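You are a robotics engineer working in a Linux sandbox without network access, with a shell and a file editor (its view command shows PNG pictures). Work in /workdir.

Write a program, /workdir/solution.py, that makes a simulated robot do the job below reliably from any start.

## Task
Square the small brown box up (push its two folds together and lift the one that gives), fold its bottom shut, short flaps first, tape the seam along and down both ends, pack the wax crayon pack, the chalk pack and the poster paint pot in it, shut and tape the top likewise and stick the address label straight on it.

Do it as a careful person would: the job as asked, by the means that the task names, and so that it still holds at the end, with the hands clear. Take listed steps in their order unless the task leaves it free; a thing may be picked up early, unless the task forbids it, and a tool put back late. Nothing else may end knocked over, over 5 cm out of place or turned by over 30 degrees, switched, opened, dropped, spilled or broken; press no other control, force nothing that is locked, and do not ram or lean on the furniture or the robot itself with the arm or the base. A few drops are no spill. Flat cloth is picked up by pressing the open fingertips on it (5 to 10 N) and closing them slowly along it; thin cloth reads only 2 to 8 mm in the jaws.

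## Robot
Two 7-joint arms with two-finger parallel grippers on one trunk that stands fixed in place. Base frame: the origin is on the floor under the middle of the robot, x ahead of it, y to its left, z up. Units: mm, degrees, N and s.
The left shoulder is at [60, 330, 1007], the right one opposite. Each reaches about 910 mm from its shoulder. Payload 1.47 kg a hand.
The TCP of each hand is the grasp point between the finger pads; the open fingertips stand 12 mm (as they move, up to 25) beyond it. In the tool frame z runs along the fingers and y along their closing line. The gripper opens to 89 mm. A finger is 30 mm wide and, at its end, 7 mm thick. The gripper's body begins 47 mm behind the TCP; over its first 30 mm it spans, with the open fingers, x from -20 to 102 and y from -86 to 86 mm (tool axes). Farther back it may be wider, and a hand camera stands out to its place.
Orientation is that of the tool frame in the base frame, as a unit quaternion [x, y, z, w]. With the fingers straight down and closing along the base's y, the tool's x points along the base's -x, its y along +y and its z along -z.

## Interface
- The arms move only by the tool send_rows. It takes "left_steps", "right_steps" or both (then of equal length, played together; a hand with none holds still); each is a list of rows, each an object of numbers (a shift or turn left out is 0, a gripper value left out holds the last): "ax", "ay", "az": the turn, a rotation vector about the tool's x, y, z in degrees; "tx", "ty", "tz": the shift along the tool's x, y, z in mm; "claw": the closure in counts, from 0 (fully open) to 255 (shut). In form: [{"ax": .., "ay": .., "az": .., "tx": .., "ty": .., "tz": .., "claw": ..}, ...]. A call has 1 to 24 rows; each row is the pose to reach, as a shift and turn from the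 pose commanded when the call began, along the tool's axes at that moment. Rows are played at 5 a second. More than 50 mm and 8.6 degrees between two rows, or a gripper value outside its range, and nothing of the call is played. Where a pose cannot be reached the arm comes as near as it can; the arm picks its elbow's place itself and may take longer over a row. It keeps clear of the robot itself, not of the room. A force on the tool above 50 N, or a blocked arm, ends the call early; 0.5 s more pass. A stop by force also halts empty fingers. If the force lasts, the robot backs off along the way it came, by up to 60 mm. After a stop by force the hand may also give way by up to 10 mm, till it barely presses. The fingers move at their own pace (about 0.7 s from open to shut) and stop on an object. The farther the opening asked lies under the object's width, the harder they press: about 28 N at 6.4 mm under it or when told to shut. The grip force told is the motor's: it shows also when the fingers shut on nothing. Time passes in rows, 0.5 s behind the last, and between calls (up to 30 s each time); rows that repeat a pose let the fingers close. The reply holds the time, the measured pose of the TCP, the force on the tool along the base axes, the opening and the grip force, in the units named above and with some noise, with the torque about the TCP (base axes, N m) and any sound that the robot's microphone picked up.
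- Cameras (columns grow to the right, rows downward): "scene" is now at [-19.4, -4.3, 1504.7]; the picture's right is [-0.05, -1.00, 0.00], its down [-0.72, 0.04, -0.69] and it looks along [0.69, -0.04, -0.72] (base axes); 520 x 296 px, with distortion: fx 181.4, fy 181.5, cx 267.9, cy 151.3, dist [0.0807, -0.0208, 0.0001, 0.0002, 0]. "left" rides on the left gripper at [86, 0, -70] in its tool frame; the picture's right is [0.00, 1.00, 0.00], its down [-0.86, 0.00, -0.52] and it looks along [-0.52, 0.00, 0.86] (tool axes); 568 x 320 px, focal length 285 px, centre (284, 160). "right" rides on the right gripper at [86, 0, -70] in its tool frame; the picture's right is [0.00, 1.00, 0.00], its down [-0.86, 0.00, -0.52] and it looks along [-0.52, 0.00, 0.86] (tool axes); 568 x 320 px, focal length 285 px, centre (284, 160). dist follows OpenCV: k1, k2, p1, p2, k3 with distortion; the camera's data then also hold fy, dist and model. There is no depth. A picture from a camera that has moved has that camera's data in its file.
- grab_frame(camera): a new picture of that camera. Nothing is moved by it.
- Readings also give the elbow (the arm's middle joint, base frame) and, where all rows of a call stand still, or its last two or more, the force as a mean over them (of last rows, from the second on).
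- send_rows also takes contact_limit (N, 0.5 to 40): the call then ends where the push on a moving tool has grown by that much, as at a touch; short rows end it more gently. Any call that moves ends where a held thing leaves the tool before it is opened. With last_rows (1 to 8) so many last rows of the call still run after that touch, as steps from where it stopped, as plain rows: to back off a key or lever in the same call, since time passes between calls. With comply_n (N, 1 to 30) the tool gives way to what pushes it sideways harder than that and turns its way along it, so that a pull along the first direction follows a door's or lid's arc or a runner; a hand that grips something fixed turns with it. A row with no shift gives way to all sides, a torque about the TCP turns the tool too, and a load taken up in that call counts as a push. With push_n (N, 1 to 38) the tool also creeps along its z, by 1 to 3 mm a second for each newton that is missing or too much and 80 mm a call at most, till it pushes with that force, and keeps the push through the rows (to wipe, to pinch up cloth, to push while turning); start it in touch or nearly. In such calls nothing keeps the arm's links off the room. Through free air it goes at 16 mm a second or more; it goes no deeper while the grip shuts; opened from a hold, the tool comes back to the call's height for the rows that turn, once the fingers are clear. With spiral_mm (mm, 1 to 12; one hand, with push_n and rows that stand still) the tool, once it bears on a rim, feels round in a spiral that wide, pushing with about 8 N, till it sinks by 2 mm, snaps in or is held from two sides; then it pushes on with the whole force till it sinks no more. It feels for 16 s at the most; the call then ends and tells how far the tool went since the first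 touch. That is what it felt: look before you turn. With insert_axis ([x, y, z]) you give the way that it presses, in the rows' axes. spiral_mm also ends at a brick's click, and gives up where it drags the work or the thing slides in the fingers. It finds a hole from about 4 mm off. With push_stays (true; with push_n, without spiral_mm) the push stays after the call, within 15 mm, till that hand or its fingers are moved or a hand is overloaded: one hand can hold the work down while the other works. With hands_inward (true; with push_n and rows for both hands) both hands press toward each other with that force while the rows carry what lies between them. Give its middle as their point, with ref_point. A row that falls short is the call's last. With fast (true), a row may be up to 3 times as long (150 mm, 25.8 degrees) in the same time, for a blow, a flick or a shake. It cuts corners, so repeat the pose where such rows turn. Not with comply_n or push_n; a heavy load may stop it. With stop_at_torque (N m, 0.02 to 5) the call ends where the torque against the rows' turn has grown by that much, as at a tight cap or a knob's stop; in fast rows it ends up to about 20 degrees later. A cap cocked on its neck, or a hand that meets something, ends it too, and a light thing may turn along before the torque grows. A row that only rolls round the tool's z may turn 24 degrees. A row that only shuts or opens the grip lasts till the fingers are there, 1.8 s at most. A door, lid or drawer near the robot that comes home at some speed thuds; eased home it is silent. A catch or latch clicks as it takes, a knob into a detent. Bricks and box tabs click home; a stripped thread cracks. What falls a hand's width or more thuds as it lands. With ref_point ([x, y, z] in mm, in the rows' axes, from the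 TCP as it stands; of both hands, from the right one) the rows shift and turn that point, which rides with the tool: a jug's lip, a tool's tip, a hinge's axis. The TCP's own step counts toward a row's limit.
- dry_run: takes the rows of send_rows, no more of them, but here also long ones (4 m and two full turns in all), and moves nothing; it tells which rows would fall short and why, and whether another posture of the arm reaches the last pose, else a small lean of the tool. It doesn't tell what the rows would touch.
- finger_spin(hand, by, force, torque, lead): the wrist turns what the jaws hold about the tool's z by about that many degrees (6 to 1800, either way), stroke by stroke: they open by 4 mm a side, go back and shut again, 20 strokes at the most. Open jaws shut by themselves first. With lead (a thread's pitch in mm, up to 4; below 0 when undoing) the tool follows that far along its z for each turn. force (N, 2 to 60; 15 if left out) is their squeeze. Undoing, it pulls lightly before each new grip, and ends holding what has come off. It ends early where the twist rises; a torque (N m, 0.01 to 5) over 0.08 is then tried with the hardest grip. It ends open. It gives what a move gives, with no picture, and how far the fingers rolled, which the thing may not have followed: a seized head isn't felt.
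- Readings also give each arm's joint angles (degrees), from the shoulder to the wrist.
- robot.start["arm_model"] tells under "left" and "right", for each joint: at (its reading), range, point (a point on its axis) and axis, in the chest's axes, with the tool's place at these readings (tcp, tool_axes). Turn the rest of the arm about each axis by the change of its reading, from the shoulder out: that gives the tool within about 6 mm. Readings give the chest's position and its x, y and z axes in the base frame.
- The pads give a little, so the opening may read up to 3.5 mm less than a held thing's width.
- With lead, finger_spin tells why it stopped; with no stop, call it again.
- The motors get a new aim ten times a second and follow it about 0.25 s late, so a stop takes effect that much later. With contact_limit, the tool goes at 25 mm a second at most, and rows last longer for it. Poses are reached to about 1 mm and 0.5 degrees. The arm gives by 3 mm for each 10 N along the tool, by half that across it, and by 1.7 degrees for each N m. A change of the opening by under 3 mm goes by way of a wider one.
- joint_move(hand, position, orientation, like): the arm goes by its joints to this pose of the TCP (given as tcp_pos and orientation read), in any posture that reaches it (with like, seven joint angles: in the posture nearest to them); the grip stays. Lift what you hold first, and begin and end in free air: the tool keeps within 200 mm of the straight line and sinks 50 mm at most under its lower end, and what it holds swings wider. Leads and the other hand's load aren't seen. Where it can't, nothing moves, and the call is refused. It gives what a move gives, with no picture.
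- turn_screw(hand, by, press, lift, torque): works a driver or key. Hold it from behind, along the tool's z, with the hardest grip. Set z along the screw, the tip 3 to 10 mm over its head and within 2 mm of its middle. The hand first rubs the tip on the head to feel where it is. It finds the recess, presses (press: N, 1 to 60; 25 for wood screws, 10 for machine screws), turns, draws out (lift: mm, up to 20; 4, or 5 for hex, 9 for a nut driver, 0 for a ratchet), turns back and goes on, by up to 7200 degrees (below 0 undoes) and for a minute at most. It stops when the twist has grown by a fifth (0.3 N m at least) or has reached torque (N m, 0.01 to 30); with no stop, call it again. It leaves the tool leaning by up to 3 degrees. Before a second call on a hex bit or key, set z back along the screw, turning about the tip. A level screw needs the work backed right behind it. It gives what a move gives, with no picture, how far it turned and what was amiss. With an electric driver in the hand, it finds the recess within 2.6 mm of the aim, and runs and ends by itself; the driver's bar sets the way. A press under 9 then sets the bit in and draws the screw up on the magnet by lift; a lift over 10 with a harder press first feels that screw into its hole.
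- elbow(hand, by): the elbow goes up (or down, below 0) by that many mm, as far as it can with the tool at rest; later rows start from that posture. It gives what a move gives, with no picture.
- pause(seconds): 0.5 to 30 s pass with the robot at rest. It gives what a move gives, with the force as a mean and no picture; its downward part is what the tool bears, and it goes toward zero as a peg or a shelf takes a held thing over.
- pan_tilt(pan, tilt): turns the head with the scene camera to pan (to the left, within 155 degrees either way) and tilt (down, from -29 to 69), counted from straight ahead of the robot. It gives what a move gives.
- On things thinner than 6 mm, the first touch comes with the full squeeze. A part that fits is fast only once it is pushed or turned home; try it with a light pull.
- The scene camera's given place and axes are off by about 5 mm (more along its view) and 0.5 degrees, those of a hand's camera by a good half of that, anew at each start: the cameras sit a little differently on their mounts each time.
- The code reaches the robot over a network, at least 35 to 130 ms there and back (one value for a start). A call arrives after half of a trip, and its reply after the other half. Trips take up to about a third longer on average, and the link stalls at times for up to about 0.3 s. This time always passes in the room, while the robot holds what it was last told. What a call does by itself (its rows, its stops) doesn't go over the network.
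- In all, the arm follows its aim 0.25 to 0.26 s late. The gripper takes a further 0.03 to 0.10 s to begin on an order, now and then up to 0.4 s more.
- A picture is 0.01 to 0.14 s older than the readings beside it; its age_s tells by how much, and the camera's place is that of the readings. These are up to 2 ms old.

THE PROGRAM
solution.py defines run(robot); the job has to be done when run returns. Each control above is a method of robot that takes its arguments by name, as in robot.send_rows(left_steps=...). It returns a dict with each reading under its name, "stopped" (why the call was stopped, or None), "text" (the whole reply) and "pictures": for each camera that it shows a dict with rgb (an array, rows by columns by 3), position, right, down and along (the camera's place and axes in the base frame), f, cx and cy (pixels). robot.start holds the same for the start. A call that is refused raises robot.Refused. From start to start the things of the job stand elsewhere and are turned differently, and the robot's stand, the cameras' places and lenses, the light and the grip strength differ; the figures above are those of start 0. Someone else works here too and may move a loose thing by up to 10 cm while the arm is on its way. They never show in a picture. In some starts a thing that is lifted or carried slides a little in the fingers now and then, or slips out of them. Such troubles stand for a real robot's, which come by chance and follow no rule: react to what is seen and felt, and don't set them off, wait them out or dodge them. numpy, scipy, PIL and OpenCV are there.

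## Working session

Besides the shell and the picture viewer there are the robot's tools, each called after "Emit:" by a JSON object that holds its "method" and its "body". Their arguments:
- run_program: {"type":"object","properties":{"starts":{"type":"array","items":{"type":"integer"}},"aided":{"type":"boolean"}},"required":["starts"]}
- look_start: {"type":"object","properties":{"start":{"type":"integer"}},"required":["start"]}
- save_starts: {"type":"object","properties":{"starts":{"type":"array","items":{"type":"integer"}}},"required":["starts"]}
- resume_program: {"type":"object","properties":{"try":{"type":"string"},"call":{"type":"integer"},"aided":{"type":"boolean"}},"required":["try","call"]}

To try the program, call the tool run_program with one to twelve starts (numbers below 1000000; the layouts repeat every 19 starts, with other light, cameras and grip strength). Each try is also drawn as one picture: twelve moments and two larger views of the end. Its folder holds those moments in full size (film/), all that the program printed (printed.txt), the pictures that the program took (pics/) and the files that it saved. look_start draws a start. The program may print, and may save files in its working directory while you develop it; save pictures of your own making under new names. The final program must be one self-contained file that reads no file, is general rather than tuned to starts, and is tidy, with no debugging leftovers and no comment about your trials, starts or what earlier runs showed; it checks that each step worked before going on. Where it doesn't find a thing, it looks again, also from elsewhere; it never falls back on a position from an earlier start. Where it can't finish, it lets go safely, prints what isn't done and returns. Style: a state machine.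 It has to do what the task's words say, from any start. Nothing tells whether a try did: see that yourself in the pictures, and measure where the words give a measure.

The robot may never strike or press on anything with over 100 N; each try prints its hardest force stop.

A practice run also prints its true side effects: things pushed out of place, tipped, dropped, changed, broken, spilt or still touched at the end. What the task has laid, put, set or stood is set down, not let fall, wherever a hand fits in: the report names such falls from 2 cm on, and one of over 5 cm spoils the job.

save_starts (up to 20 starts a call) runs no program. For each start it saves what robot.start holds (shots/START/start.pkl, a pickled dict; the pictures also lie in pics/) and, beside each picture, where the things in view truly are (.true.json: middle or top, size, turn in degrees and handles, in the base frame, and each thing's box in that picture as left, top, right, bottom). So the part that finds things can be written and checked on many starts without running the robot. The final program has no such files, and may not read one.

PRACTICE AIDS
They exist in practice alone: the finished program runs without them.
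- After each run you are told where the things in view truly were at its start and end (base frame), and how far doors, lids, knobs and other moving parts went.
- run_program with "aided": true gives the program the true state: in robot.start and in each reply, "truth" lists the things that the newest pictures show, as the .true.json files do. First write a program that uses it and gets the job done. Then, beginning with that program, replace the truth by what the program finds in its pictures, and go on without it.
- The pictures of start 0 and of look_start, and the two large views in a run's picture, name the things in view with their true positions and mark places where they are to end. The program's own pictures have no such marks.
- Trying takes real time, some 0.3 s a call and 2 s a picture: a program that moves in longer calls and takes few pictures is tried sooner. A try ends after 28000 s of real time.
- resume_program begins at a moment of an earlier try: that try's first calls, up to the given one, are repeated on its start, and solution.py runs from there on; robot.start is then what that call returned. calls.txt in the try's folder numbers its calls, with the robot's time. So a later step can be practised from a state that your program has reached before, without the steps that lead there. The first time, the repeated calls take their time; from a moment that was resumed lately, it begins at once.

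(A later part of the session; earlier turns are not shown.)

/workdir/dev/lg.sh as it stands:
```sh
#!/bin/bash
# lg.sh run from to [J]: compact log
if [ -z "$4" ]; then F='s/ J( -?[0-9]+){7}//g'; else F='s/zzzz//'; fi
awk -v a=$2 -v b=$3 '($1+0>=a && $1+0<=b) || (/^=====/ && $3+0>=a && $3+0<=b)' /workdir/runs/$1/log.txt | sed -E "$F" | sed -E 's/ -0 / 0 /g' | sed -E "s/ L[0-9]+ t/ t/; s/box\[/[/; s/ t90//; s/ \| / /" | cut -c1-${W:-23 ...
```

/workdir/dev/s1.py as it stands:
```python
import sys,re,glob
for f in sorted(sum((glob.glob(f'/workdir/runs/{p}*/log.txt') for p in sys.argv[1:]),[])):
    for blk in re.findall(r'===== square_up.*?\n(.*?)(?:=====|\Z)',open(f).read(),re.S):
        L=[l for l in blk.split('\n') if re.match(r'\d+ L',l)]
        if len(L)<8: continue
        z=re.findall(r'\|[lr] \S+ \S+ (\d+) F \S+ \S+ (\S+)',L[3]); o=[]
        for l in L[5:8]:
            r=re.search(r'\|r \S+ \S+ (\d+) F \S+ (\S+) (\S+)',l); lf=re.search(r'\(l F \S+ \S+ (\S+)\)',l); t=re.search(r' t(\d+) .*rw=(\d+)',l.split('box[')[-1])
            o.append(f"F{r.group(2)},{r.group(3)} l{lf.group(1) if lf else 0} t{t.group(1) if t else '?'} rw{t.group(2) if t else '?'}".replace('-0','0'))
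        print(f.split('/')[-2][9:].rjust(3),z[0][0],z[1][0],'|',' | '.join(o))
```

```bash
cd /workdir && cat dev/harness.py; cat dev/f.sh; cat dev/sm.sh
```

```text
# ================================================================ DEV HARNESS
import pickle, sys, traceback, time
from numpy import array
np.set_printoptions(precision=1, suppress=True, linewidth=200)
LOG = open("log.txt", "w")
class Dev: calls = CALL0; looks = 0; state = ""; job = None; truth = {}
def log(*a): print(*a, file=LOG, flush=True)
def ints(v): return " ".join("%.0f" % a for a in v)
def where():
    f = sys._getframe()
    while f and not (f.f_code.co_name == Dev.state and "self" in f.f_locals): f = f.f_back
    return f.f_lineno if f else 0
def brief(T):
    o = []
    t = T.get("small brown box")
    if t: o.append(f"box[{ints(t['centre'])}] y{t['yaw']:.0f} t{t['tilt']}")
    for n, t in sorted(T.items()):
        if "now" in t and ("flap" in n and abs(t["now"]) > (0.5 if Dev.state == "turn_over" else 2.5) and not ("flaps" not in Dev.state and abs(t["now"] - 90) < 1.5) or n.endswith("right wall")): o.append("".join(w[0] for w in n.split()[3:5]) + "=%.0f" % t["now"])
    return " ".join(o)
def things_of(r):
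    t = r.get("truth") or []
    if isinstance(t, dict): t = t.get("things", t)
    return {a["name"]: a for a in t}
_call = Arms.call
def call(self, control, **kw):
    try: r = _call(self, control, **kw)
    except Trouble as e:
        Dev.calls += "refused" not in str(e); log(Dev.calls, "RAISED", e, "t%.1f" % self.readings["clock"], [ints(self.pose(h).p) for h in HANDS], self.readings["stopped"], self.heard[-2:]); raise
    Dev.calls += 1
    if control == "dry_run": log(Dev.calls, "DRY", r["text"][:130]); return r
    if control == "grab_frame": return r
    hs = [h for h in HANDS if h + "_steps" in kw or kw.get("hand") == h]
    extra = [l[:200] for l in r["text"].split("\n") if "heard" in l or "out of reach" in l]
    if r["stopped"]: extra.append("TOUCH" if "as much as" in r["stopped"] else "STOP " + r["stopped"][:120])
    log(Dev.calls, "L%d" % where(), "t%.0f" % r["clock"], *[f"|{h[0]} {ints(self.pose(h).p)} F {ints(self.force(h))} w{self.opening(h):.0f} J {ints(r[h + '_joint angles'])}" for h in hs],
        *[f"|({h[0]} F {ints(self.force(h))})" for h in HANDS if h not in hs and norm(self.force(h)) > 2.5], "|", brief(things_of(r)), *extra)
    if Dev.state == "tape" and Dev.job.gun_grasp: log("      roller s%.1f h%.1f" % Dev.job.roller_place(), "F %.1f %.1f" % (self.force("right") @ Dev.job.box.along, self.force("right")[2]))
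    if PEEK[0] == Dev.state and Dev.calls >= int(PEEK[2]):
        for h in PEEK[1].split(","):
            cv2.imwrite("p%03d_%s.png" % (Dev.calls, h), _call(self, "grab_frame", camera=h)["pictures"][h]["rgb"][:, :, ::-1]); Dev.calls += 1
    return r
Arms.call = call
def picture(arms, hand):
    r = arms.call("grab_frame", camera=hand); p = r["pictures"][hand]; T = things_of(r)
    name = "v%03d_%s_%s" % (Dev.calls, Dev.state, hand[0])
    cv2.imwrite(name + ".png", p["rgb"][:, :, ::-1])
    pickle.dump(dict(cam={k: v for k, v in p.items() if k != "rgb"}, hand=hand, truth=T, line=where(), memory=memory(Dev.job),
                     readings={k: v for k, v in arms.readings.items() if k.startswith(HANDS)}), open(name + ".pkl", "wb"))
    log(Dev.calls, "LOOK", name, brief(T)); Dev.truth = {**Dev.truth, **T}
    return p
Arms.picture = keep = picture
def memory(job):
    with np.printoptions(precision=4, floatmode="maxprec", threshold=10**6):
        return repr(dict(job={k: v for k, v in job.__dict__.items() if k not in ("arms", "eyes")}, mounts=job.eyes.mounts, carrying=job.arms.carrying))
def error(fit):
    T = Dev.truth; pre = "small brown box"
    t = T.get({"box": pre, "tape gun": "red tape gun"}.get(fit.name, fit.name))
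    if t is None: return ""
    c = np.array(t["centre"])
    if isinstance(fit, (Tube, Box)):
        th = ([T[pre + n]["now"] for n in (" right wall", " left wall") if pre + n in T] + [fit.opened if isinstance(fit, Tube) else 90])[0]
    if isinstance(fit, Tube): d = [*(fit.fold - c + 112 * heading(t["yaw"]))[:2], wrap(fit.angle - t["yaw"] - 90), fit.opened - th]
    elif isinstance(fit, Box):
        s = 1 if fit.bottom_up else -1; a = t["yaw"] + 90; e = fit.foot - c - s * HALF_WIDTH * heading(a + s * (th - 90))
        d = [e @ fit.along, e @ fit.across, wrap(fit.angle - a), fit.shear - s * (th - 90)]
    elif isinstance(fit, Gun): d = [*(fit.roller - c - turn(Z, t["yaw"]) @ [143.5, -50, 0])[:2], wrap(fit.angle - t["yaw"])]
    else: d = [*(fit.foot - c)[:2], 0 if fit.name == POT else wrap(fit.angle - t["yaw"] - 90, 180)]
    return "err " + " ".join("%.1f" % v for v in d) + (" BIG" if np.abs(d).max() > 4 else "")
_best = Eyes.best_fit
def best_fit(self, views, guess, extent):
    t0 = time.process_time(); s, fit = _best(self, views, guess, extent)
    more = "shear %.1f flaps %s" % (fit.shear, ints(fit.flaps.values())) if isinstance(fit, Box) else "opened %.0f" % fit.opened if isinstance(fit, Tube) else ""
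    log(Dev.calls, "SEE", fit.name, "sup %.2f" % s, ints(fit.middle), "a%.1f" % fit.angle, more, error(fit), "cpu %.1f" % (time.process_time() - t0))
    return s, fit
Eyes.best_fit = best_fit
class Halt(Exception): pass
def wrap_state(name):
    method = getattr(Job, name)
    def wrapped(self):
        if name == STOP[0]:
            STOP[1] -= 1
            if STOP[1] <= 0: raise Halt()
        Dev.state = name; log("=====", name, Dev.calls)
        open("mem_%03d_%s.txt" % (Dev.calls, name), "w").write(memory(self))
        try: return method(self)
        except Trouble as e:
            log("!!!!! TROUBLE", Dev.calls, [f.lineno for f in traceback.extract_tb(sys.exc_info()[2]) if f.name == name], e); print("@%d" % Dev.calls, end=" ")
            for h in HANDS:
                with contextlib.suppress(Trouble): keep(self.arms, h)
            raise
    setattr(Job, name, wrapped)
for name in STATES: wrap_state(name)
def run(robot):
    job = Dev.job = Job(Arms(robot), Eyes())
    if MEMORY:
        m = eval(MEMORY[1]); job.__dict__.update(m["job"]); job.eyes.mounts[:] = m["mounts"]; job.arms.carrying = m["carrying"]; job.state = MEMORY[0]
    try: job.run(); print("END", job.state, Dev.calls)
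    except Halt: print("HALT", job.state, Dev.calls)
    except Exception as e:
        tb = traceback.extract_tb(sys.exc_info()[2]); log(traceback.format_exc())
        print("CRASH", Dev.state, "call", Dev.calls, [f.lineno for f in tb if f.name == Dev.state], repr(e)[:200])
        for h in HANDS: keep(job.arms, h)
#!/bin/bash
# f.sh run from to [J]: log without box truth
W=260 /workdir/dev/lg.sh $1 $2 $3 $4 | grep -v "SEE box\|LOOK" | sed -E 's/ \[-?[0-9]+ -?[0-9]+ [0-9]+\] y-?[0-9]+( t[0-9]+)?//; s/ [a-z]{2}=-?[0-9]+//g; s/ cpu.*//; s/poster paint //; s/wax //' | cut -c1-${C:-130}
#!/bin/bash
for r in "$@"; do echo "-- $r: $(grep -E '^=====' /workdir/runs/$r/log.txt | awk '{printf "%s%s ", substr($2,1,1) substr($2,index($2,"_")+1,2), ($2 ~ /drag|mind|find_box|give|shut/ ? "@" $3 : "")}')"; grep -E "^EXP|!!!!|RAISED|BIG|would fall" /workdir/runs/$r/log.txt | cut -c1-${W:-150} | sed 's/EXP //; s/ cpu.*//' | tr '\n' ';'; echo; done
```

```bash
cd /workdir && cut -c1-200 runs/077_start149/log.txt | sed -E 's/ J( -?[0-9]+){7}//g' | head -40; echo; W=200 dev/lg.sh 076_start149 22 40; dev/py dev/s1.py 076 075 074
```

```text
27 L0 t57 |l 667 -55 830 F 0 -0 -0 w0 |r 644 -476 830 F 0 0 -0 w0 | box[673 -185 734] y-90 t0
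28 L0 t60 |l 665 -51 763 F 1 -0 -0 w0 |r 644 -476 765 F -0 -1 0 w0 | box[673 -185 734] y-90 t0
29 L0 t62 |l 667 -65 764 F 0 0 -0 w0 |r 643 -462 766 F 0 -0 0 w0 | box[673 -186 734] y-90 t0
30 L0 t62 |l 667 -66 762 F 0 -0 0 w0 |r 643 -462 766 F 1 -1 -1 w0 | box[673 -186 734] y-90 t0
31 L0 t64 |r 643 -449 766 F -1 -13 0 w0 |(l F 1 12 1) | box[676 -174 734] y-91 t0
firm 56.86727544901939
32 L0 t66 |r 641 -433 767 F -3 -27 1 w0 |(l F 0 25 4) | box[679 -159 734] y-92 t0
33 L0 t68 |r 642 -427 801 F -3 -25 4 w0 |(l F 1 25 4) | box[679 -159 734] y-92 t0
34 LOOK v034_x_l box[679 -159 734] y-92 t0
35 LOOK v035_x_r box[679 -159 734] y-92 t0 rw=15
36 L0 t70 |r 643 -426 807 F -2 -21 4 w0 |(l F 2 25 4) | box[680 -160 734] y-92 t0 rw=18
37 L0 t70 |r 644 -427 814 F -2 -19 5 w0 |(l F 2 23 3) | box[680 -162 734] y-91 t0 rw=21
38 L0 t71 |r 644 -427 819 F -1 -17 5 w0 |(l F 2 20 3) | box[679 -165 734] y-91 t0 rw=23
39 L0 t72 |r 644 -425 827 F -0 -15 5 w0 |(l F 1 18 3) | box[678 -167 734] y-91 t0 rw=26
40 L0 t73 |r 645 -424 835 F -2 -13 4 w0 |(l F 1 15 3) | box[678 -169 734] y-91 t0 rw=30
41 L0 t73 |r 644 -420 841 F 0 -10 4 w0 |(l F 2 17 2) | box[677 -169 734] y-91 t0 rw=33
42 L0 t74 |r 644 -414 851 F 0 -10 5 w0 |(l F 1 16 2) | box[677 -169 734] y-91 t0 rw=37
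43 L0 t75 |r 644 -406 860 F -1 -7 3 w0 |(l F 2 17 2) | box[677 -170 734] y-91 t0 rw=42
44 L0 t76 |r 645 -398 869 F 1 -5 2 w0 |(l F 2 16 2) | box[677 -170 734] y-91 t0 rw=47

22 t48 |l 588 328 1059 F 0 0 -1 w89 [673 -185 734] y-90 t0
23 t49 |l 590 330 1060 F 0 0 0 w89 [673 -185 734] y-90 t0
23 SEE mat sup 0.82 676 -258 731 a-0.0   cpu 0.1
23 SEE tape gun sup 0.96 711 -561 759 a9.7  err -1.4 -1.5 -0.3 cpu 0.0
23 SEE wax crayon pack sup 0.95 598 2 741 a3.2  err -0.3 -0.1 0.2 cpu 0.5
23 SEE chalk pack sup 0.94 592 90 748 a-3.1  err -1.0 -0.2 0.9 cpu 0.4
23 SEE poster paint pot sup 1.00 688 174 758 a1.8  err 0.5 0.8 0.0 cpu 0.2
23 SEE address label sup 0.99 804 40 805 a-0.1  err 1.0 0.1 -0.1 cpu 0.7
===== face_box 23
24 t56 |l 665 -54 915 F 0 -0 0 w89 |r 642 -475 930 F -1 0 0 w89 [673 -185 734] y-90 t0
25 LOOK v025_face_box_r [673 -185 734] y-90 t0 rw=2
26 LOOK v026_face_box_l [673 -185 734] y-90 t0 rw=2
26 SEE box sup 0.90 673 -260 732 a-0.2 opened 2 err 0.3 0.4 -0.2 0.0 cpu 0.0
===== square_up 26
27 t57 |l 667 -54 831 F 0 0 0 w0 |r 644 -476 831 F 0 -1 1 w0 [673 -185 734] y-90 t0 rw=2
28 t60 |l 666 -51 762 F 0 0 0 w0 |r 644 -477 764 F 0 -1 0 w0 [673 -185 734] y-90 t0 rw=2
29 t62 |l 667 -66 764 F 0 0 0 w0 |r 644 -462 766 F 1 0 0 w0 [673 -186 734] y-90 t0 rw=2
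30 t63 |l 666 -66 762 F -1 0 0 w0 |r 644 -463 767 F 0 -0 0 w0 [673 -187 734] y-90 t0 rw=2
31 t64 |r 643 -448 766 F -1 -12 0 w0 |(l F 1 11 1) [675 -174 734] y-91 t0 rw=2
32 t66 |r 640 -429 767 F -2 -28 1 w0 |(l F 0 26 5) [680 -155 734] y-92 t0 rw=2
33 t69 |r 641 -424 800 F -2 -28 2 w0 |(l F 2 28 5) [680 -153 743] y-92 t5 rw=2
34 t71 |r 642 -427 835 F -1 -1 -1 w0 [680 -160 751] y-92 t9 rw=5 STOP stopped in row 7 (right hand): the force on the tool passed its limit at 50 N (the readings are from after the stop); th
35 LOOK v035_square_up_l [680 -160 751] y-92 t9 rw=5
36 LOOK v036_square_up_r [680 -160 751] y-92 t9 rw=5
===== find_box 36
37 t72 |r 642 -427 835 F 0 -2 1 w12 [678 -160 751] y-93 t9 rw=5
38 t76 |r 634 -430 1090 F 0 0 -1 w12 [678 -163 734] y-93 t0 rw=2
39 t78 |r 480 -470 1070 F 0 -1 0 w12 [678 -163 734] y-93 t0 rw=2
40 t79 |l 677 -42 763 F 0 0 0 w12 [678 -168 734] y-93 t0 rw=2
133 762 766 | F-30,1 l4 t0 rw2 | F-30,3 l4 t5 rw2 | F-7,5 l1 t0 rw49
135 762 764 | F-32,1 l7 t0 rw3 | F-29,6 l7 t0 rw17 | F-6,5 l2 t0 rw48
136 762 765 | F-29,2 l6 t0 rw3 | F-26,5 l6 t0 rw16 | F-8,6 l1 t0 rw49
138 764 765 | F-28,0 l4 t0 rw3 | F-25,6 l4 t0 rw16 | F-7,3 l4 t0 rw49
139 762 765 | F-31,1 l6 t0 rw4 | F-27,6 l6 t0 rw17 | F-7,5 l2 t0 rw49
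140 762 765 | F-30,1 l5 t0 rw2 | F-29,3 l3 t6 rw2 | F-7,5 l3 t0 rw48
141 763 766 | F-30,0 l5 t0 rw3 | F-28,5 l5 t0 rw15 | F-6,4 l2 t0 rw49
143 762 766 | F-30,2 l6 t0 rw2 | F-28,7 l4 t0 rw16 | F-4,3 l0 t0 rw47
145 763 765 | F-30,1 l2 t0 rw2 | F-28,6 l5 t0 rw15 | F-8,5 l0 t0 rw48
149 762 767 | F-28,1 l5 t0 rw2 | F-28,2 l5 t5 rw2 | F-1,-1 l0 t9 rw5
149 763 764 | F-32,1 l7 t0 rw2 | F-29,4 l6 t0 rw16 | F-9,6 l2 t0 rw48
151 763 766 | F-27,0 l4 t0 rw3 | F-25,6 l6 t0 rw16 | F-7,4 l1 t0 rw49
152 762 765 | F-30,1 l6 t0 rw2 | F-28,4 l6 t0 rw16 | F-6,4 l2 t0 rw48
154 762 764 | F-30,0 l6 t0 rw4 | F-27,5 l5 t0 rw16 | F-4,2 l2 t0 rw46
155 762 765 | F-28,2 l7 t0 rw3 | F-26,6 l6 t0 rw16 | F-8,6 l2 t0 rw49
159 761 765 | F-30,2 l6 t0 rw4 | F-27,6 l7 t0 rw17 | F-4,1 l4 t0 rw46
160 762 764 | F-28,1 l3 t0 rw2 | F-25,4 l5 t0 rw16 | F-7,5 l3 t0 rw48
```

```bash
cd /workdir && cat src/a_geometry.py
```

```text
"""Square up, tape, fill, shut and label a small cardboard box with two arms.

The job is a state machine (class Job). Arms moves the hands, Eyes finds the things in the
pictures of the two hand cameras. Units: mm, degrees and N, in the robot's base frame.
"""
import contextlib
import functools
import itertools
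import re
from collections import Counter
from dataclasses import dataclass, field, replace
from typing import NamedTuple

import cv2
import numpy as np
from scipy.optimize import least_squares
from scipy.spatial.transform import Rotation

HANDS = ("left", "right")
X, Y, Z = np.eye(3)


class Trouble(Exception):
    """A step did not work out."""


class Refusal(Trouble):
    """The robot refused a call."""


def need(condition, complaint):
    if not condition:
        raise Trouble(complaint)


# ---------------------------------------------------------------- geometry

def sin(angle):
    return np.sin(np.radians(angle))


def cos(angle):
    return np.cos(np.radians(angle))


def wrap(angle, period=360.0):
    return (angle + period / 2) % period - period / 2


def norm(vector):
    return float(np.linalg.norm(vector))


def unit(vector):
    return np.asarray(vector, float) / norm(vector)


def heading(angle):
    return np.array([cos(angle), sin(angle), 0.0])


def bearing(vector):
    return float(np.degrees(np.arctan2(vector[1], vector[0])))


def at_height(point, z):
    return np.array([point[0], point[1], z], float)


def turn(axis, angle):
    return Rotation.from_rotvec(unit(axis) * np.radians(angle)).as_matrix()


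def frame(z, x):
    """Tool axes: fingers along z, the camera's side as near to x as can be."""
    z = unit(z)
    x = unit(x - z * (x @ z))
    return np.column_stack([x, np.cross(z, x), z])


def upright(angle, tilt=0.0):
    """Fingers down, the camera toward the heading, the fingers tilted that way too."""
    return frame(-Z, heading(angle)) @ turn(Y, tilt)


class Pose(NamedTuple):
    p: np.ndarray
    R: np.ndarray

    def shifted(self, shift):
        return Pose(self.p + shift, self.R)

    def backed(self, distance):
        return self.shifted(-distance * self.R[:, 2])

    def at_height(self, z):
        return Pose(at_height(self.p, z), self.R)

    def turn_to(self, other):
        return Rotation.from_matrix(self.R.T @ other.R).as_rotvec(degrees=True)

    def toward(self, other, share):
        part = Rotation.from_rotvec(share * self.turn_to(other), degrees=True).as_matrix()
        return Pose(self.p + share * (other.p - self.p), self.R @ part)


# ---------------------------------------------------------------- the robot's shape

FULL_OPENING = 89.0
SHOULDERS = {"left": np.array([60.0, 330.0, 1007.0]), "right": np.array([60.0, -330.0, 1007.0])}
EASY_SPAN = 622.0
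CAMERA_PLACE = np.array([86.0, 0.0, -70.0])
CAMERA_AXES = np.column_stack([Y, unit([-0.856, 0, -0.517]), unit([-0.517, 0, 0.856])])


def span(hand, pose):
    """The shortest distance from shoulder to wrist centre with which the arm gets to the pose."""
    offset = pose.backed(247).p - SHOULDERS[hand]
    along = offset @ pose.R[:, 2]
    return float(np.hypot(np.sqrt(offset @ offset - along ** 2) - 76, along))


def twist(hand, pose):
    """How far the hand in this pose is turned from facing away from its shoulder."""
    return wrap(bearing(pose.R[:, 1]) + 90 - bearing(pose.p - SHOULDERS[hand]))


def finger_length(opening):
    """How far the fingertips stand beyond the TCP."""
    return float(np.sqrt(57 ** 2 - (opening / 2 - 7) ** 2) - 30.6)


def hand_blocks(opening):
    """The hand as blocks in its tool frame, each given by two opposite corners."""
    tip, half = finger_length(opening), opening / 2
    knuckle = np.interp(opening, [0, 53, FULL_OPENING], [52, 75, 88])
    finger = np.array([[(-15, half, tip - 44), (15, half + 6.5, tip)],
                       [(-10, half + 6.5, tip - 46), (10, half + 13, tip - 10)],
                       [(-14, half + 8, tip - 62), (14, (half + 18 + knuckle) / 2, tip - 46)],
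                       [(-14, 10, tip - 88), (14, knuckle, tip - 62)]])
    rest = np.array([[(-22, -52, -100), (32, 52, -47)], [(-55, -20, -120), (-22, 20, -82)],
                     [(75, -22, -98), (112, 22, -66)], [(-44, -48, -300), (44, 48, -100)]])
    return np.concatenate([finger, finger * [1, -1, 1], rest])


@functools.cache
def hand_points(opening):
    """Points all over the hand, in its tool frame."""
    points = []
    for low, high in hand_blocks(opening):
        counts = np.minimum(np.abs(high - low) // 14 + 2, 7).astype(int)
        points += itertools.product(*map(np.linspace, low, high, counts))
    return np.array(points)


def fingertips_at(point, R, opening=0.0):
    """The pose with the middle between the fingertips at the point."""
    return Pose(np.asarray(point, float), R).backed(finger_length(opening))


def touching(point, R, direction):
    """The pose in which the shut fingertips, pushing along the direction, meet a face at the point."""
    x, y, z = np.abs(R.T @ direction)
    lead = max(15 * x + 6.5 * y, 10 * x + 13 * y - 10 * z)
    return fingertips_at(point - lead * direction, R)


def looking(eye, target, angle):
    """The pose in which the hand's camera, on the hand's side toward the heading, faces a target."""
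    along = unit(np.subtract(target, eye))
    right = heading(angle - 90)
    right = unit(right - along * (right @ along))
    R = np.column_stack([right, np.cross(along, right), along]) @ CAMERA_AXES.T
    return Pose(eye - R @ CAMERA_PLACE, R)


def reachable(hand, poses, spare=0.0):
    """The first of the poses that the arm reaches with ease."""
    pose = next((pose for pose in poses if span(hand, pose) < EASY_SPAN - spare), None)
    need(pose, f"the {hand} hand cannot reach far enough")
    return pose


def within_reach(hand, pose, spare=0.0):
    """The pose, drawn toward the shoulder as far as the arm needs."""
    inward = unit(at_height(SHOULDERS[hand] - pose.p, 0))
    return reachable(hand, (pose.shifted(step * inward) for step in range(0, 900, 5)), spare)


def view_from_above(hand, target, height, angle):
    """A view of the target from that far above it, as nearly straight down as the arm can."""
    inward = unit(at_height(SHOULDERS[hand] - target, 0))
    return reachable(hand, (looking(target + height * Z + step * inward, target, angle) for step in range(0, 900, 15)))


# ---------------------------------------------------------------- the things
# Each kind tells its shape, as convex solids with a tint, how far it may differ from a good
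# guess (SPREAD, for each argument of varied) and which turns to try on a poor one (TURNS).

TABLE = 730.0                           # height of the table top
CARD = 3.5                              # thickness of the cardboard
FLAP = 76.0                             # from a flap's crease to its edge
HALF_LENGTH, HALF_WIDTH = 111.75, 76.75  # from the box's middle to the middles of its walls
TUBE = 253.0                            # from flap edge to flap edge
SHUT_HEIGHT = 105.0                     # of the box with both sides shut
ROLLER = 12.0                           # radius of the tape gun's roller
TAPE_WIDTH = 48.0
WORKING_TILT = -15                      # of the fingers on the gun's handle; aslant they bear more torque
FLOOR = 8.0                             # thickness of the shut bottom
CRAYONS, CHALK, POT = "wax crayon pack", "chalk pack", "poster paint pot"
LABEL, FEEDER, MAT, ROLL = "address label", "label feeder", "mat", "tape roll"
SIZES = {CRAYONS: (95, 55, 22), CHALK: (86, 48, 36), POT: (48, 48, 56),
         LABEL: (167, 72.5, 0), FEEDER: (118, 120, 75), MAT: (320, 420, 2), ROLL: (108, 108, 60)}
TIPPED_SIZES = {CRAYONS: (95, 22, 55), CHALK: (86, 36, 48), POT: (56, 48, 48)}
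TINTS = {CRAYONS: "yellow", CHALK: "teal", POT: "white", LABEL: "white", MAT: "blue"}


def rectangle(length, width):
    return np.array([[1, 1, 0], [-1, 1, 0], [-1, -1, 0], [1, -1, 0]]) * [length / 2, width / 2, 0]


def circle(diameter):
    angles = np.arange(0, 360, 15)
    return np.column_stack([cos(angles), sin(angles), 0 * angles]) * diameter / 2


def band(diameter, low, high):
    """The flat faces of a band round the z axis, with their corners anticlockwise from outside."""
    rim = circle(diameter)[::2]
    return [np.array([a + low * Z, b + low * Z, b + high * Z, a + high * Z]) for a, b in zip(rim, np.roll(rim, -1, axis=0))]


def swept(points, *shifts):
    """The corners of the solid that the points fill when moved by all mixes of the shifts."""
    for shift in shifts:
        points = np.vstack([points, points + shift])
    return points


def card(middle, half_edge, way):
    """The corners of a piece of cardboard that runs some way from the middle of one edge."""
    through = CARD * unit(np.cross(half_edge, way))
    return swept(middle - half_edge - through / 2, 2 * half_edge, through, way)


@dataclass
class Thing:
    """A block on the table: the middle of its foot, the heading of its length, its size."""
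    name: str
    foot: np.ndarray
    angle: float
    size: tuple

    SPREAD = (30, 30, 20)

    @property
    def TURNS(self):
        return (0,) if self.round or self.name == MAT else range(-84, 276 if self.lying else 96, 12)

    def varied(self, x, y, angle):
        return replace(self, foot=self.foot + [x, y, 0], angle=self.angle + angle)

    def shape(self):
        length, width, height = self.size
        if self.lying:
            faces = [*band(45, -28, -19.5), *band(45, 7, 16), circle(45)[::-1] - 28 * Z]
            return [("paint", self.middle + face @ self.axes.T) for face in faces]
        solid = swept(circle(width) + height * Z, -12 * Z) if self.round else swept(rectangle(length, width), height * Z)
        return [(TINTS[self.name], self.foot + solid @ self.axes.T)]

    @property
    def round(self):
        return self.size[0] == self.size[1]

    @property
    def lying(self):
        """Whether this is the pot on its side; its lid is then toward the heading."""
        return self.name == POT and not self.round

    @property
    def axes(self):
        return turn(Z, self.angle) @ turn(Y, 90 * self.lying)

    @property
    def middle(self):
        return self.foot + self.size[2] / 2 * Z

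    @property
    def top(self):
        return self.foot + self.size[2] * Z

    def points(self):
        """Points all round its lower and upper rims."""
        corners = rectangle(1, 1)
        rim = circle(1) if self.round else np.vstack(np.linspace(corners, np.roll(corners, 1, axis=0), 12, endpoint=False))
        return self.foot + swept(rim, Z) * self.size @ turn(Z, self.angle).T

    def distance(self, points):
        half = np.array(self.size) / 2
        outside = np.abs((points - self.middle) @ turn(Z, self.angle)) - half
        if self.round:
            outside[:, :2] = [[0, -np.inf]] + (np.hypot(*(outside + half)[:, :2].T) - half[0])[:, None]
        gaps = np.linalg.norm(np.maximum(outside, 0), axis=1) + np.minimum(outside.max(axis=1), 0)
        return float(gaps.min())


@dataclass
class Tube:
    """The box on its side: its left fold, the heading of its folds, and how far it is opened."""
    fold: np.ndarray
    angle: float
    opened: float = 2.0

    name = "box"
    SPREAD = property(lambda self: (30, 30, 20, 15)[:3 + (self.opened > 10)])
    TURNS = range(-45, 46, 5)

    def varied(self, x, y, angle, opened=0.0):
        fold = self.middle + [x, y, 0] + 187 * heading(self.angle + angle + 90)
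        return Tube(fold, self.angle + angle, self.opened + opened)

    def shape(self):
        away, wall = heading(self.angle), 150 * (cos(self.opened) * self.right + sin(self.opened) * Z)
        return [("brown", swept(self.fold - length / 2 * away + inset * self.right,
                                length * away, (224 - 2 * inset) * self.right, wall, 2 * CARD * Z))
                for length, inset in ((TUBE - 2 * FLAP, 0), (TUBE, 4))]

    @property
    def right(self):
        return heading(self.angle - 90)

    @property
    def middle(self):
        return self.fold + 187 * self.right


@dataclass
class Box:
    """The standing box. Its seam runs along `along`, from the far end to the near end.

    The upper flaps are "far" and "near" (short), "left" and "right" (long); 90 degrees is shut.
    """
    foot: np.ndarray
    angle: float
    bottom_up: bool
    shear: float = 0.0
    flaps: dict = field(default_factory=lambda: dict.fromkeys(("far", "near", "left", "right"), 0.0))

    name = "box"
    TURNS = range(-30, 31, 6)

    @property
    def SPREAD(self):
        return (30, 30, 10, 8 if self.shear else 2, *(20 if folded < 60 else 1 for folded in self.flaps.values()))

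    def varied(self, x, y, angle, shear=0.0, *folds):
        flaps = {**self.flaps, **{flap: self.flaps[flap] + fold for flap, fold in zip(self.flaps, folds)}}
        return Box(self.foot + [x, y, 0], self.angle + angle, self.bottom_up, self.shear + shear, flaps)

    def shape(self):
        walls, lower_flaps, upper_flaps = [], [], []
        for flap, folded in self.flaps.items():
            crease, inward = self.crease(flap)
            if flap in ("far", "near"):
                half, inward = HALF_WIDTH - CARD / 2, turn(Z, self.shear) @ inward
            else:
                half = HALF_LENGTH - CARD / 2
                crease = crease - (inward @ self.across) * HALF_WIDTH * sin(self.shear) * self.along
            edge, top = np.cross(Z, inward), self.point()[2]
            walls.append(card(at_height(crease, top - 2), half * edge, (4 - SHUT_HEIGHT) * Z))
            lower_flaps.append(card(at_height(crease, self.foot[2] + top - 2 - crease[2]), (half - 3) * edge, FLAP * Z))
            upper_flaps.append(card(crease, (half - 3) * edge, FLAP * (inward * sin(folded) + Z * cos(folded))))
        return [("brown", solid) for solid in [np.vstack(walls), *[np.vstack(lower_flaps)] * self.bottom_up, *upper_flaps]]

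    @property
    def middle(self):
        return self.foot

    @property
    def along(self):
        return heading(self.angle + 90)

    @property
    def across(self):
        return heading(self.angle)

    @property
    def height(self):
        return SHUT_HEIGHT + (74 if self.bottom_up else 0)

    def folded(self, short, long):
        return replace(self, flaps={"far": short, "near": short, "left": long, "right": long})

    def point(self, along=0.0, across=0.0, up=0.0):
        """A point given from the middle of the shut upper face."""
        return self.foot + along * self.along + across * self.across + (self.height + up) * Z

    def crease(self, flap, offset=0.0):
        """A point on the flap's crease, and the level direction in which the flap shuts."""
        if flap in ("far", "near"):
            side = 1 if flap == "near" else -1
            shift = offset * heading(self.angle + self.shear)
            return self.point(side * HALF_LENGTH, 0, -6) + shift, -side * self.along
        side = 1 if flap == "left" else -1
        return self.point(offset, side * HALF_WIDTH * cos(self.shear), -2), -side * self.across

    def on_flap(self, flap, folded, radius, offset=0.0):
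        """A point on the flap's outer face, and the directions out along the flap and into it."""
        crease, inward = self.crease(flap, offset)
        out = inward * sin(folded) + Z * cos(folded)
        into = inward * cos(folded) - Z * sin(folded)
        return crease + radius * out - CARD / 2 * into, out, into

    def leaning(self, along, across, camera):
        """Fingers down, the wrist leaning by these angles, the camera toward a direction."""
        lean = np.tan(np.radians([along, across]))
        return frame(-Z - lean[0] * self.along - lean[1] * self.across, camera)

    def blocks(self):
        return [Thing("walls", self.foot, self.angle + 90, (232, 162, self.height)),
                Thing("flaps", self.point(), self.angle + 90, (240, 190, FLAP))]


@dataclass
class Gun:
    """The tape gun on its side: its roller's middle and the heading from handle to roller."""
    roller: np.ndarray
    angle: float

    name = "tape gun"
    SPREAD = (30, 30, 20)
    TURNS = range(-48, 49, 8)

    def varied(self, x, y, angle):
        roller = self.middle + [x, y, 0] + turn(Z, self.angle + angle) @ [140, -40, 0]
        return Gun(roller, self.angle + angle)

    def shape(self):
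        handle, hub = self.point(-229.5, 33, -10) + rectangle(132, 20.5) @ turn(Z, self.angle).T, self.point(-106.7, 60, 27)
        return [("red", swept(handle, 25 * Z)), ("orange", swept(hub + circle(107), -54 * Z)), ("hub", hub + circle(75))]

    @property
    def middle(self):
        return self.point(-140, 40)

    def point(self, ahead, aside, up=0.0):
        return self.roller + turn(Z, self.angle) @ [ahead, aside, up]

    @staticmethod
    def grasp(tilt):
        """The hand's pose on the handle, in the gun's own frame."""
        return Pose(np.array([-178 + min(tilt, 0) / 2, 33, 1 + min(abs(tilt), 16) / 4.5]), upright(0, tilt))

    def hand(self, grasp, up=0.0, roll=0.0):
        """The pose of the hand that holds the gun lifted from here and rolled about its length."""
        R = turn(Z, self.angle) @ turn(X, roll)
        return Pose(self.point(0, 0, up + 29 * (cos(roll) - 1) + ROLLER * sin(roll)) + R @ grasp.p, R @ grasp.R)

    def tilt_needed(self):
        tilts = (WORKING_TILT, 0, 10, 20, 30)
        return next((tilt for tilt in tilts if span("right", self.hand(self.grasp(tilt)).backed(45)) < EASY_SPAN + 4), 40)

    def blocks(self):
        return [Thing(ROLL, self.point(-106.7, 60, -29), self.angle, SIZES[ROLL]),
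                Thing("gun", self.point(-135, 20, -29), self.angle, (310, 70, 50))]
```

```bash
cd /workdir && cat src/c_vision.py src/c_where.py
```

```text
# ---------------------------------------------------------------- seeing

def tinted(rgb, tint):
    """How much each pixel has of the tint; it drops by about 1 across a clear edge."""
    total = rgb.sum(axis=-1) + 12
    red, green, blue = np.moveaxis(rgb, -1, 0) / total
    return {"brown": lambda: (red - blue) / 0.14,
            "orange": lambda: np.maximum(red - blue, 0) / 0.22,
            "blue": lambda: (blue - red) / 0.25,
            "yellow": lambda: np.maximum(green - blue, 0.06) / 0.25,
            "teal": lambda: np.maximum(green - red, 0) * (green > 0.85 * blue) / 0.12,
            "red": lambda: (red - green) / 0.25,
            "paint": lambda: (red - green) / 0.25,
            "hub": lambda: (red - green) / 0.15,
            "white": lambda: np.log(rgb.min(axis=-1) + 4) / 0.3}[tint]()


class Outline(NamedTuple):
    """Spots on a shape's outline in one view, each at a share of the way between two corners."""
    first: np.ndarray
    second: np.ndarray
    share: np.ndarray
    outward: np.ndarray
    tint: np.ndarray

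    def points(self, shape):
        corners = np.vstack([solid for _, solid in shape])
        return corners[self.first] + self.share[:, None] * (corners[self.second] - corners[self.first])


class View:
    """A picture of a hand camera, with the hands blanked out."""

    def __init__(self, picture, mount, hands):
        self.position = np.array(picture["position"], float)
        self.axes = np.column_stack([picture[axis] for axis in ("right", "down", "along")])
        self.focus, self.centre = picture["f"], np.array([picture["cx"], picture["cy"]]) - 0.5
        self.mount = mount              # how the camera sits off its stated place: shift and turn
        self.rgb = cv2.GaussianBlur(np.float32(picture["rgb"]), (0, 0), 0.8)
        self.tints = {}
        hidden = np.zeros(self.rgb.shape[:2], np.uint8)
        for pose, opening in hands:
            for low, high in hand_blocks(opening):
                corners = swept(low, *np.diag(high - low)) @ pose.R.T + pose.p
                if ((corners - self.position) @ self.axes[:, 2]).min() > 15:
                    cv2.fillConvexPoly(hidden, cv2.convexHull(np.int32(self.project(corners))), 1)
        self.rgb[cv2.dilate(hidden, np.ones((11, 11))) > 0] = np.nan

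    def project(self, points):
        axes = self.axes @ Rotation.from_rotvec(self.mount[3:], degrees=True).as_matrix()
        local = (points - self.position) @ axes - self.mount[:3]
        return self.centre + self.focus * local[..., :2] / np.maximum(local[..., 2:], 5)

    def sample(self, tint, pixels):
        """The tint at these pixels; not a number where nothing is seen."""
        if tint not in self.tints:
            self.tints[tint] = np.float32(tinted(self.rgb, tint))
        return cv2.remap(self.tints[tint], np.float32(pixels), None, cv2.INTER_LINEAR,
                         borderMode=cv2.BORDER_CONSTANT, borderValue=np.nan)

    def tint_at(self, tint, points):
        return self.sample(tint, self.project(np.array([points])))[0]

    def outline(self, shape, pitch):
        """Spots that many pixels apart, wherever no solid of the same tint or a later one is in the way.

        A face of paint shows only from its outer side.
        """
        pixels = [self.project(solid) for _, solid in shape]
        shown = [(i, tint) for i, (tint, _) in enumerate(shape)
                 if tint != "paint" or cv2.contourArea(np.float32(pixels[i]), oriented=True) < 0]
        hulls = [cv2.convexHull(np.float32(corners), returnPoints=False)[:, 0] for corners in pixels]
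        rims = [corners[hull] for corners, hull in zip(pixels, hulls)]
        sides = [np.roll(rim, -1, axis=0) - rim for rim in rims]
        lengths = [np.linalg.norm(side, axis=1) + 1e-9 for side in sides]
        normals = [side[:, ::-1] * [1, -1] / length[:, None] for side, length in zip(sides, lengths)]
        spots, first_corners = [], np.cumsum([0, *map(len, pixels)])
        for i, tint in shown:
            ends = np.cumsum(lengths[i])
            way = np.linspace(0, ends[-1], int(np.clip(ends[-1] / pitch, 4, 300)), endpoint=False) + 1e-6
            side = np.minimum(np.searchsorted(ends, way), len(ends) - 1)
            share = 1 - (ends[side] - way) / lengths[i][side]
            beside = rims[i][side] + share[:, None] * sides[i][side] + 1.5 * normals[i][side]
            free = np.ones(len(way), bool)
            for j, other in shown:
                if j > i or j < i and other == tint:
                    depth = ((beside[:, None] - rims[j]) * normals[j]).sum(axis=2).max(axis=1)
                    free &= depth > (0 if other == tint else 4)
            side, corners = side[free], first_corners[i] + hulls[i]
            spots.append((corners[side], np.roll(corners, -1)[side], share[free], normals[i][side], np.full(len(side), tint)))
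        return Outline(*map(np.concatenate, zip(*spots)))

    def profiles(self, outline, pixels):
        """The tints at pixels given for each spot of the outline."""
        values = np.full(pixels.shape[:2], np.nan)
        for tint in set(outline.tint):
            values[outline.tint == tint] = self.sample(tint, pixels[outline.tint == tint])
        return values

    def edges(self, shape, reach):
        """The outline, and for each spot: whether it is seen, and the edge's pixel and clarity."""
        outline = self.outline(shape, 5)
        pixels = self.project(outline.points(shape))
        offsets = np.arange(-reach - 2, reach + 2.1, 0.5)
        profiles = self.profiles(outline, pixels[:, None] + offsets[:, None] * outline.outward[:, None])
        drops = profiles[:, :-6] - profiles[:, 6:]
        peaks = (drops[:, 1:-1] >= drops[:, :-2]) & (drops[:, 1:-1] > drops[:, 2:])
        clarity, offsets = np.where(peaks, np.clip(drops[:, 1:-1], 0, 1), 0), offsets[4:-4]
        best = np.argmax(clarity * (1 - 0.3 * np.abs(offsets) / reach), axis=1)
        seen = ~np.isnan(drops[:, len(offsets) // 2 + 1])
        return outline, seen, pixels + offsets[best, None] * outline.outward, clarity[np.arange(len(best)), best] * seen


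class Eyes:
    """Finds things by laying the outlines of their shapes on the edges in the pictures."""

    MOUNT_SPREAD = (3, 3, 4, 0.3, 0.3, 0.3)

    def __init__(self):
        self.mounts = np.zeros((2, 6))

    def view(self, arms, hand):
        picture = arms.picture(hand)
        return View(picture, self.mounts[HANDS.index(hand)], [(arms.pose(side), arms.opening(side)) for side in HANDS])

    def fit(self, views, things, calibrate=False, reaches=(12, 8, 5, 3, 2)):
        """The things, moved to fit the views best; calibrating, the cameras' mounts are fitted too."""
        spreads = [thing.SPREAD for thing in things] + [2 * self.MOUNT_SPREAD] * calibrate
        spread, cuts = np.concatenate(spreads), np.cumsum([len(part) for part in spreads])

        def varied(values):
            parts = np.split(values * spread, cuts)
            if calibrate:
                self.mounts[:] = parts[len(things)].reshape(2, 6)
            return [thing.varied(*part) for thing, part in zip(things, parts)]

        def shape(values):
            return [solid for thing in varied(values) for solid in thing.shape()]

        def misfits(values):
            now = shape(values)
            return np.concatenate([
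                ((view.project(outline.points(now)) - pixels) * outline.outward).sum(axis=1) * (clarity > 0.25) * clarity
                for view, (outline, _, pixels, clarity) in zip(views, found)] + [2 * values])

        values = np.zeros(len(spread))
        if calibrate:
            values[-12:] = self.mounts.ravel() / spread[-12:]
        for reach in reaches:
            found = [view.edges(shape(values), reach) for view in views]
            values = least_squares(misfits, values, loss="cauchy", f_scale=reach / 3, max_nfev=6).x
        return varied(values)

    @staticmethod
    def support(views, thing):
        """Which share of the thing's outline lies on edges; what no view shows half of counts less."""
        reaches = [np.clip(round(2 * view.focus / norm(thing.middle - view.position)), 2, 5) for view in views]
        found = [view.edges(thing.shape(), reach)[1::2] for view, reach in zip(views, reaches)]
        shown = max(seen.mean() for seen, _ in found)
        return sum((clarity > 0.35).sum() for _, clarity in found) / max(1, sum(seen.sum() for seen, _ in found)) * min(1, shown / 0.5)

    @staticmethod
    def candidates(views, guess, extent, turns):
        """The likeliest places within the extent (x and y) around a guess, the best first."""
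        tiles = [np.linspace(-half, half, 2 * int(np.ceil(half / 90)) + 1)[1::2] for half in extent]
        steps = [np.arange(-half / len(tile), half / len(tile) + 1, 6) for half, tile in zip(extent, tiles)]
        shifts = np.array(list(itertools.product(*steps, [0])))
        found = []
        for x, y, angle in itertools.product(*tiles, turns):
            shape, scores = guess.varied(x, y, angle).shape(), np.zeros(len(shifts))
            for view in views:
                outline = view.outline(shape, 12)
                pixels = view.project(outline.points(shape)[:, None] + shifts)
                inside, outside = (view.profiles(outline, pixels + side * outline.outward[:, None]) for side in (-4, 4))
                scores += np.nansum(np.clip(inside - outside, -1, 1), axis=0) / max(1, len(pixels))
            found.append((scores.max(), *(shifts[scores.argmax(), :2] + [x, y]), angle))
        return [guess.varied(*place) for _, *place in sorted(found, reverse=True)]

    def best_fit(self, views, guess, extent):
        """The support and the fit of the thing, sought near the guess and then within the extent."""
        fits = []
        for within, turns in (((24, 24), (0,)), (extent, guess.TURNS)):
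            for start in self.candidates(views, guess, within, turns)[:3]:
                fit = self.fit(views, [start])[0]
                fits.append((self.support(views, fit), fit))
            best = max(fits, key=lambda pair: pair[0])
            if best[0] > 0.78:
                break
        return best

    def find(self, views, guess, extent=(140, 140)):
        """The thing as the views show it, or None. A good may have been tipped over."""
        support, fit = self.best_fit(views, guess, extent)
        if support < 0.9 and guess.name in TIPPED_SIZES:
            size, = {SIZES[guess.name], TIPPED_SIZES[guess.name]} - {guess.size}
            support, fit = max((support, fit), self.best_fit(views, replace(guess, size=size), extent), key=lambda pair: pair[0])
        return fit if support > (0.58 if guess.name == "box" else 0.68) else None


# ---------------------------------------------------------------- getting at the goods

class Plan(NamedTuple):
    """The state that moves a good, the hand and its pose on the good, and where it leaves it."""
    state: str
    good: Thing
    hand: str
    grasp: Pose
    spot: Thing

    def pose_at(self, spot):
        R = spot.axes @ self.good.axes.T
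        return Pose(spot.middle + R @ (self.grasp.p - self.good.middle), R @ self.grasp.R)


@dataclass
class Surroundings:
    """What the hands have to keep off, and the x of the table's front edge."""
    obstacles: list
    front: float

    def gap(self, points):
        return min(thing.distance(points) for thing in self.obstacles)

    def room(self, pose, opening):
        return self.gap(hand_points(opening) @ pose.R.T + pose.p)

    def passable(self, hand, grasp, good, margin):
        """Whether the hand gets down to this grasp of the good, and up again with it."""
        if grasp.R[2, 2] > -cos(65) or max(span(hand, grasp), span(hand, grasp.backed(80))) > EASY_SPAN + 6:
            return False
        way = [grasp.backed(back) for back in (0, 11, 22, 33, 44, 66, 88)] + [grasp.backed(110).shifted(up * Z) for up in (0, 50, 100)]
        return all(self.room(pose, good.size[1] + 20) > margin and self.gap(good.points() + pose.p - grasp.p) > margin - 6
                   for pose in way)

    def grasps(self, hand, good, margin, tilts=(0, 15, -15, 30, -30, 50)):
        """The poses in which the hand can take the good, the easiest first.

        The right hand holds a pack near one end, so that the camera fits into the box with it.
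        """
        ahead = bearing(good.foot - SHOULDERS[hand])
        angles = sorted(good.angle + np.arange(0, 360, 20 if good.round else 180), key=lambda angle: abs(wrap(angle - ahead)))
        tilts, offsets = ((0,), (25,)) if hand == "right" else (tilts, (0, -25, 25))
        foot, lowest = (good.foot + 7 * heading(good.angle), 31) if good.lying else (good.foot, good.size[2] - 2)
        for tilt, offset, angle in itertools.product(tilts, (0,) if good.name == POT else offsets, angles):
            height = max(5 + 24 * cos(tilt) + 15 * abs(sin(tilt)), lowest, 33 * (hand == "right"))
            grasp = Pose(foot + offset * heading(angle) + height * Z, upright(angle, tilt))
            if abs(twist(hand, grasp)) < 125 and self.passable(hand, grasp, good, margin):
                yield grasp

    def righting_grasps(self, pot, margin):
        """The left hand's grasps of the lying pot from which a quarter turn stands it up."""
        return (grasp for grasp in self.grasps("left", pot, margin, (-30, 60)) if grasp.R[:, 2] @ heading(pot.angle) < 0)

    def handy(self, good, margin):
        """Whether the right hand gets at the good there, and the left one can stand it up if need be."""
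        return any(self.direct(good, margin)) and (not good.lying or any(self.righting_grasps(good, margin)))

    def direct(self, good, margin):
        """Plans in which the right hand takes the good from where it is."""
        return (Plan("fetch", good, "right", grasp, good) for grasp in self.grasps("right", good, margin))

    def relays(self, good, margin, righting=False):
        """Plans in which the left hand carries the good to where the right one gets at it.

        Righting, it stands the lying pot up on the way.
        """
        grasps = self.righting_grasps(good, margin) if righting else self.grasps("left", good, margin)
        plans = [Plan("fetch", good, "left", grasp, good) for grasp in itertools.islice(grasps, 6)]
        size = SIZES[POT] if righting else good.size
        spots = [Thing(good.name, np.array([self.front + x, y, TABLE]), angle, size) for x, y, angle in
                 itertools.product(range(58, 160, 25), range(-100, 181, 20), range(0, 360, 30)) if plans]
        spots = [spot for spot in spots if span("right", Pose(spot.top + 80 * Z, upright(0))) < EASY_SPAN + 10]
        for spot in sorted(spots, key=lambda spot: 0.02 * spot.foot[1] - min(self.gap(spot.points()), 45)):
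            plan = next((plan for plan in plans if abs(twist("left", plan.pose_at(spot))) < 100
                         and self.passable("left", plan.pose_at(spot), spot, max(margin, 12))), None)
            if plan and all(self.handy(spot.varied(*error, 0), margin + 4) for error in ((0, 0), (5, 5), (5, -5))):
                yield plan._replace(spot=spot)

    def drags(self, good):
        """Plans in which a left fingertip on the good draws it to where it can be grasped."""
        ahead, gap = bearing(good.foot - SHOULDERS["left"]), min(self.gap(good.points()), 10)
        tips = [touching(good.top, upright(ahead, tilt) @ turn(Z, roll), -Z)
                for tilt in (0, 15, 30, 55) for roll in (0, 45, -45, 90, -90)]
        for distance, angle in itertools.product((40, 80, 120), range(0, 360, 30)):
            way = [good.varied(*share * distance * heading(angle)) for share in (0.25, 0.5, 0.75, 1)]
            if (way[-1].foot[0] > self.front + 50 and all(self.gap(spot.points()) >= gap for spot in way)
                    and any(self.grasps("left", way[-1], 15))):
                for plan in (Plan("drag", good, "left", tip, way[-1]) for tip in tips):
                    if all(self.room(plan.pose_at(spot), 0) > 8 and span("left", plan.pose_at(spot)) < EASY_SPAN
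                           for spot in (good, *way)):
                        yield plan

    def plans(self, good, margin):
        """Some plans that keep the margin round the hand, the best first; with no margin, drags."""
        if margin:
            kinds = [self.relays(good, margin, righting=True)] * good.lying + [self.direct(good, margin), self.relays(good, margin)]
        else:
            kinds = [self.drags(good)]
        for plans in kinds:
            yield from itertools.islice(plans, 12)
```

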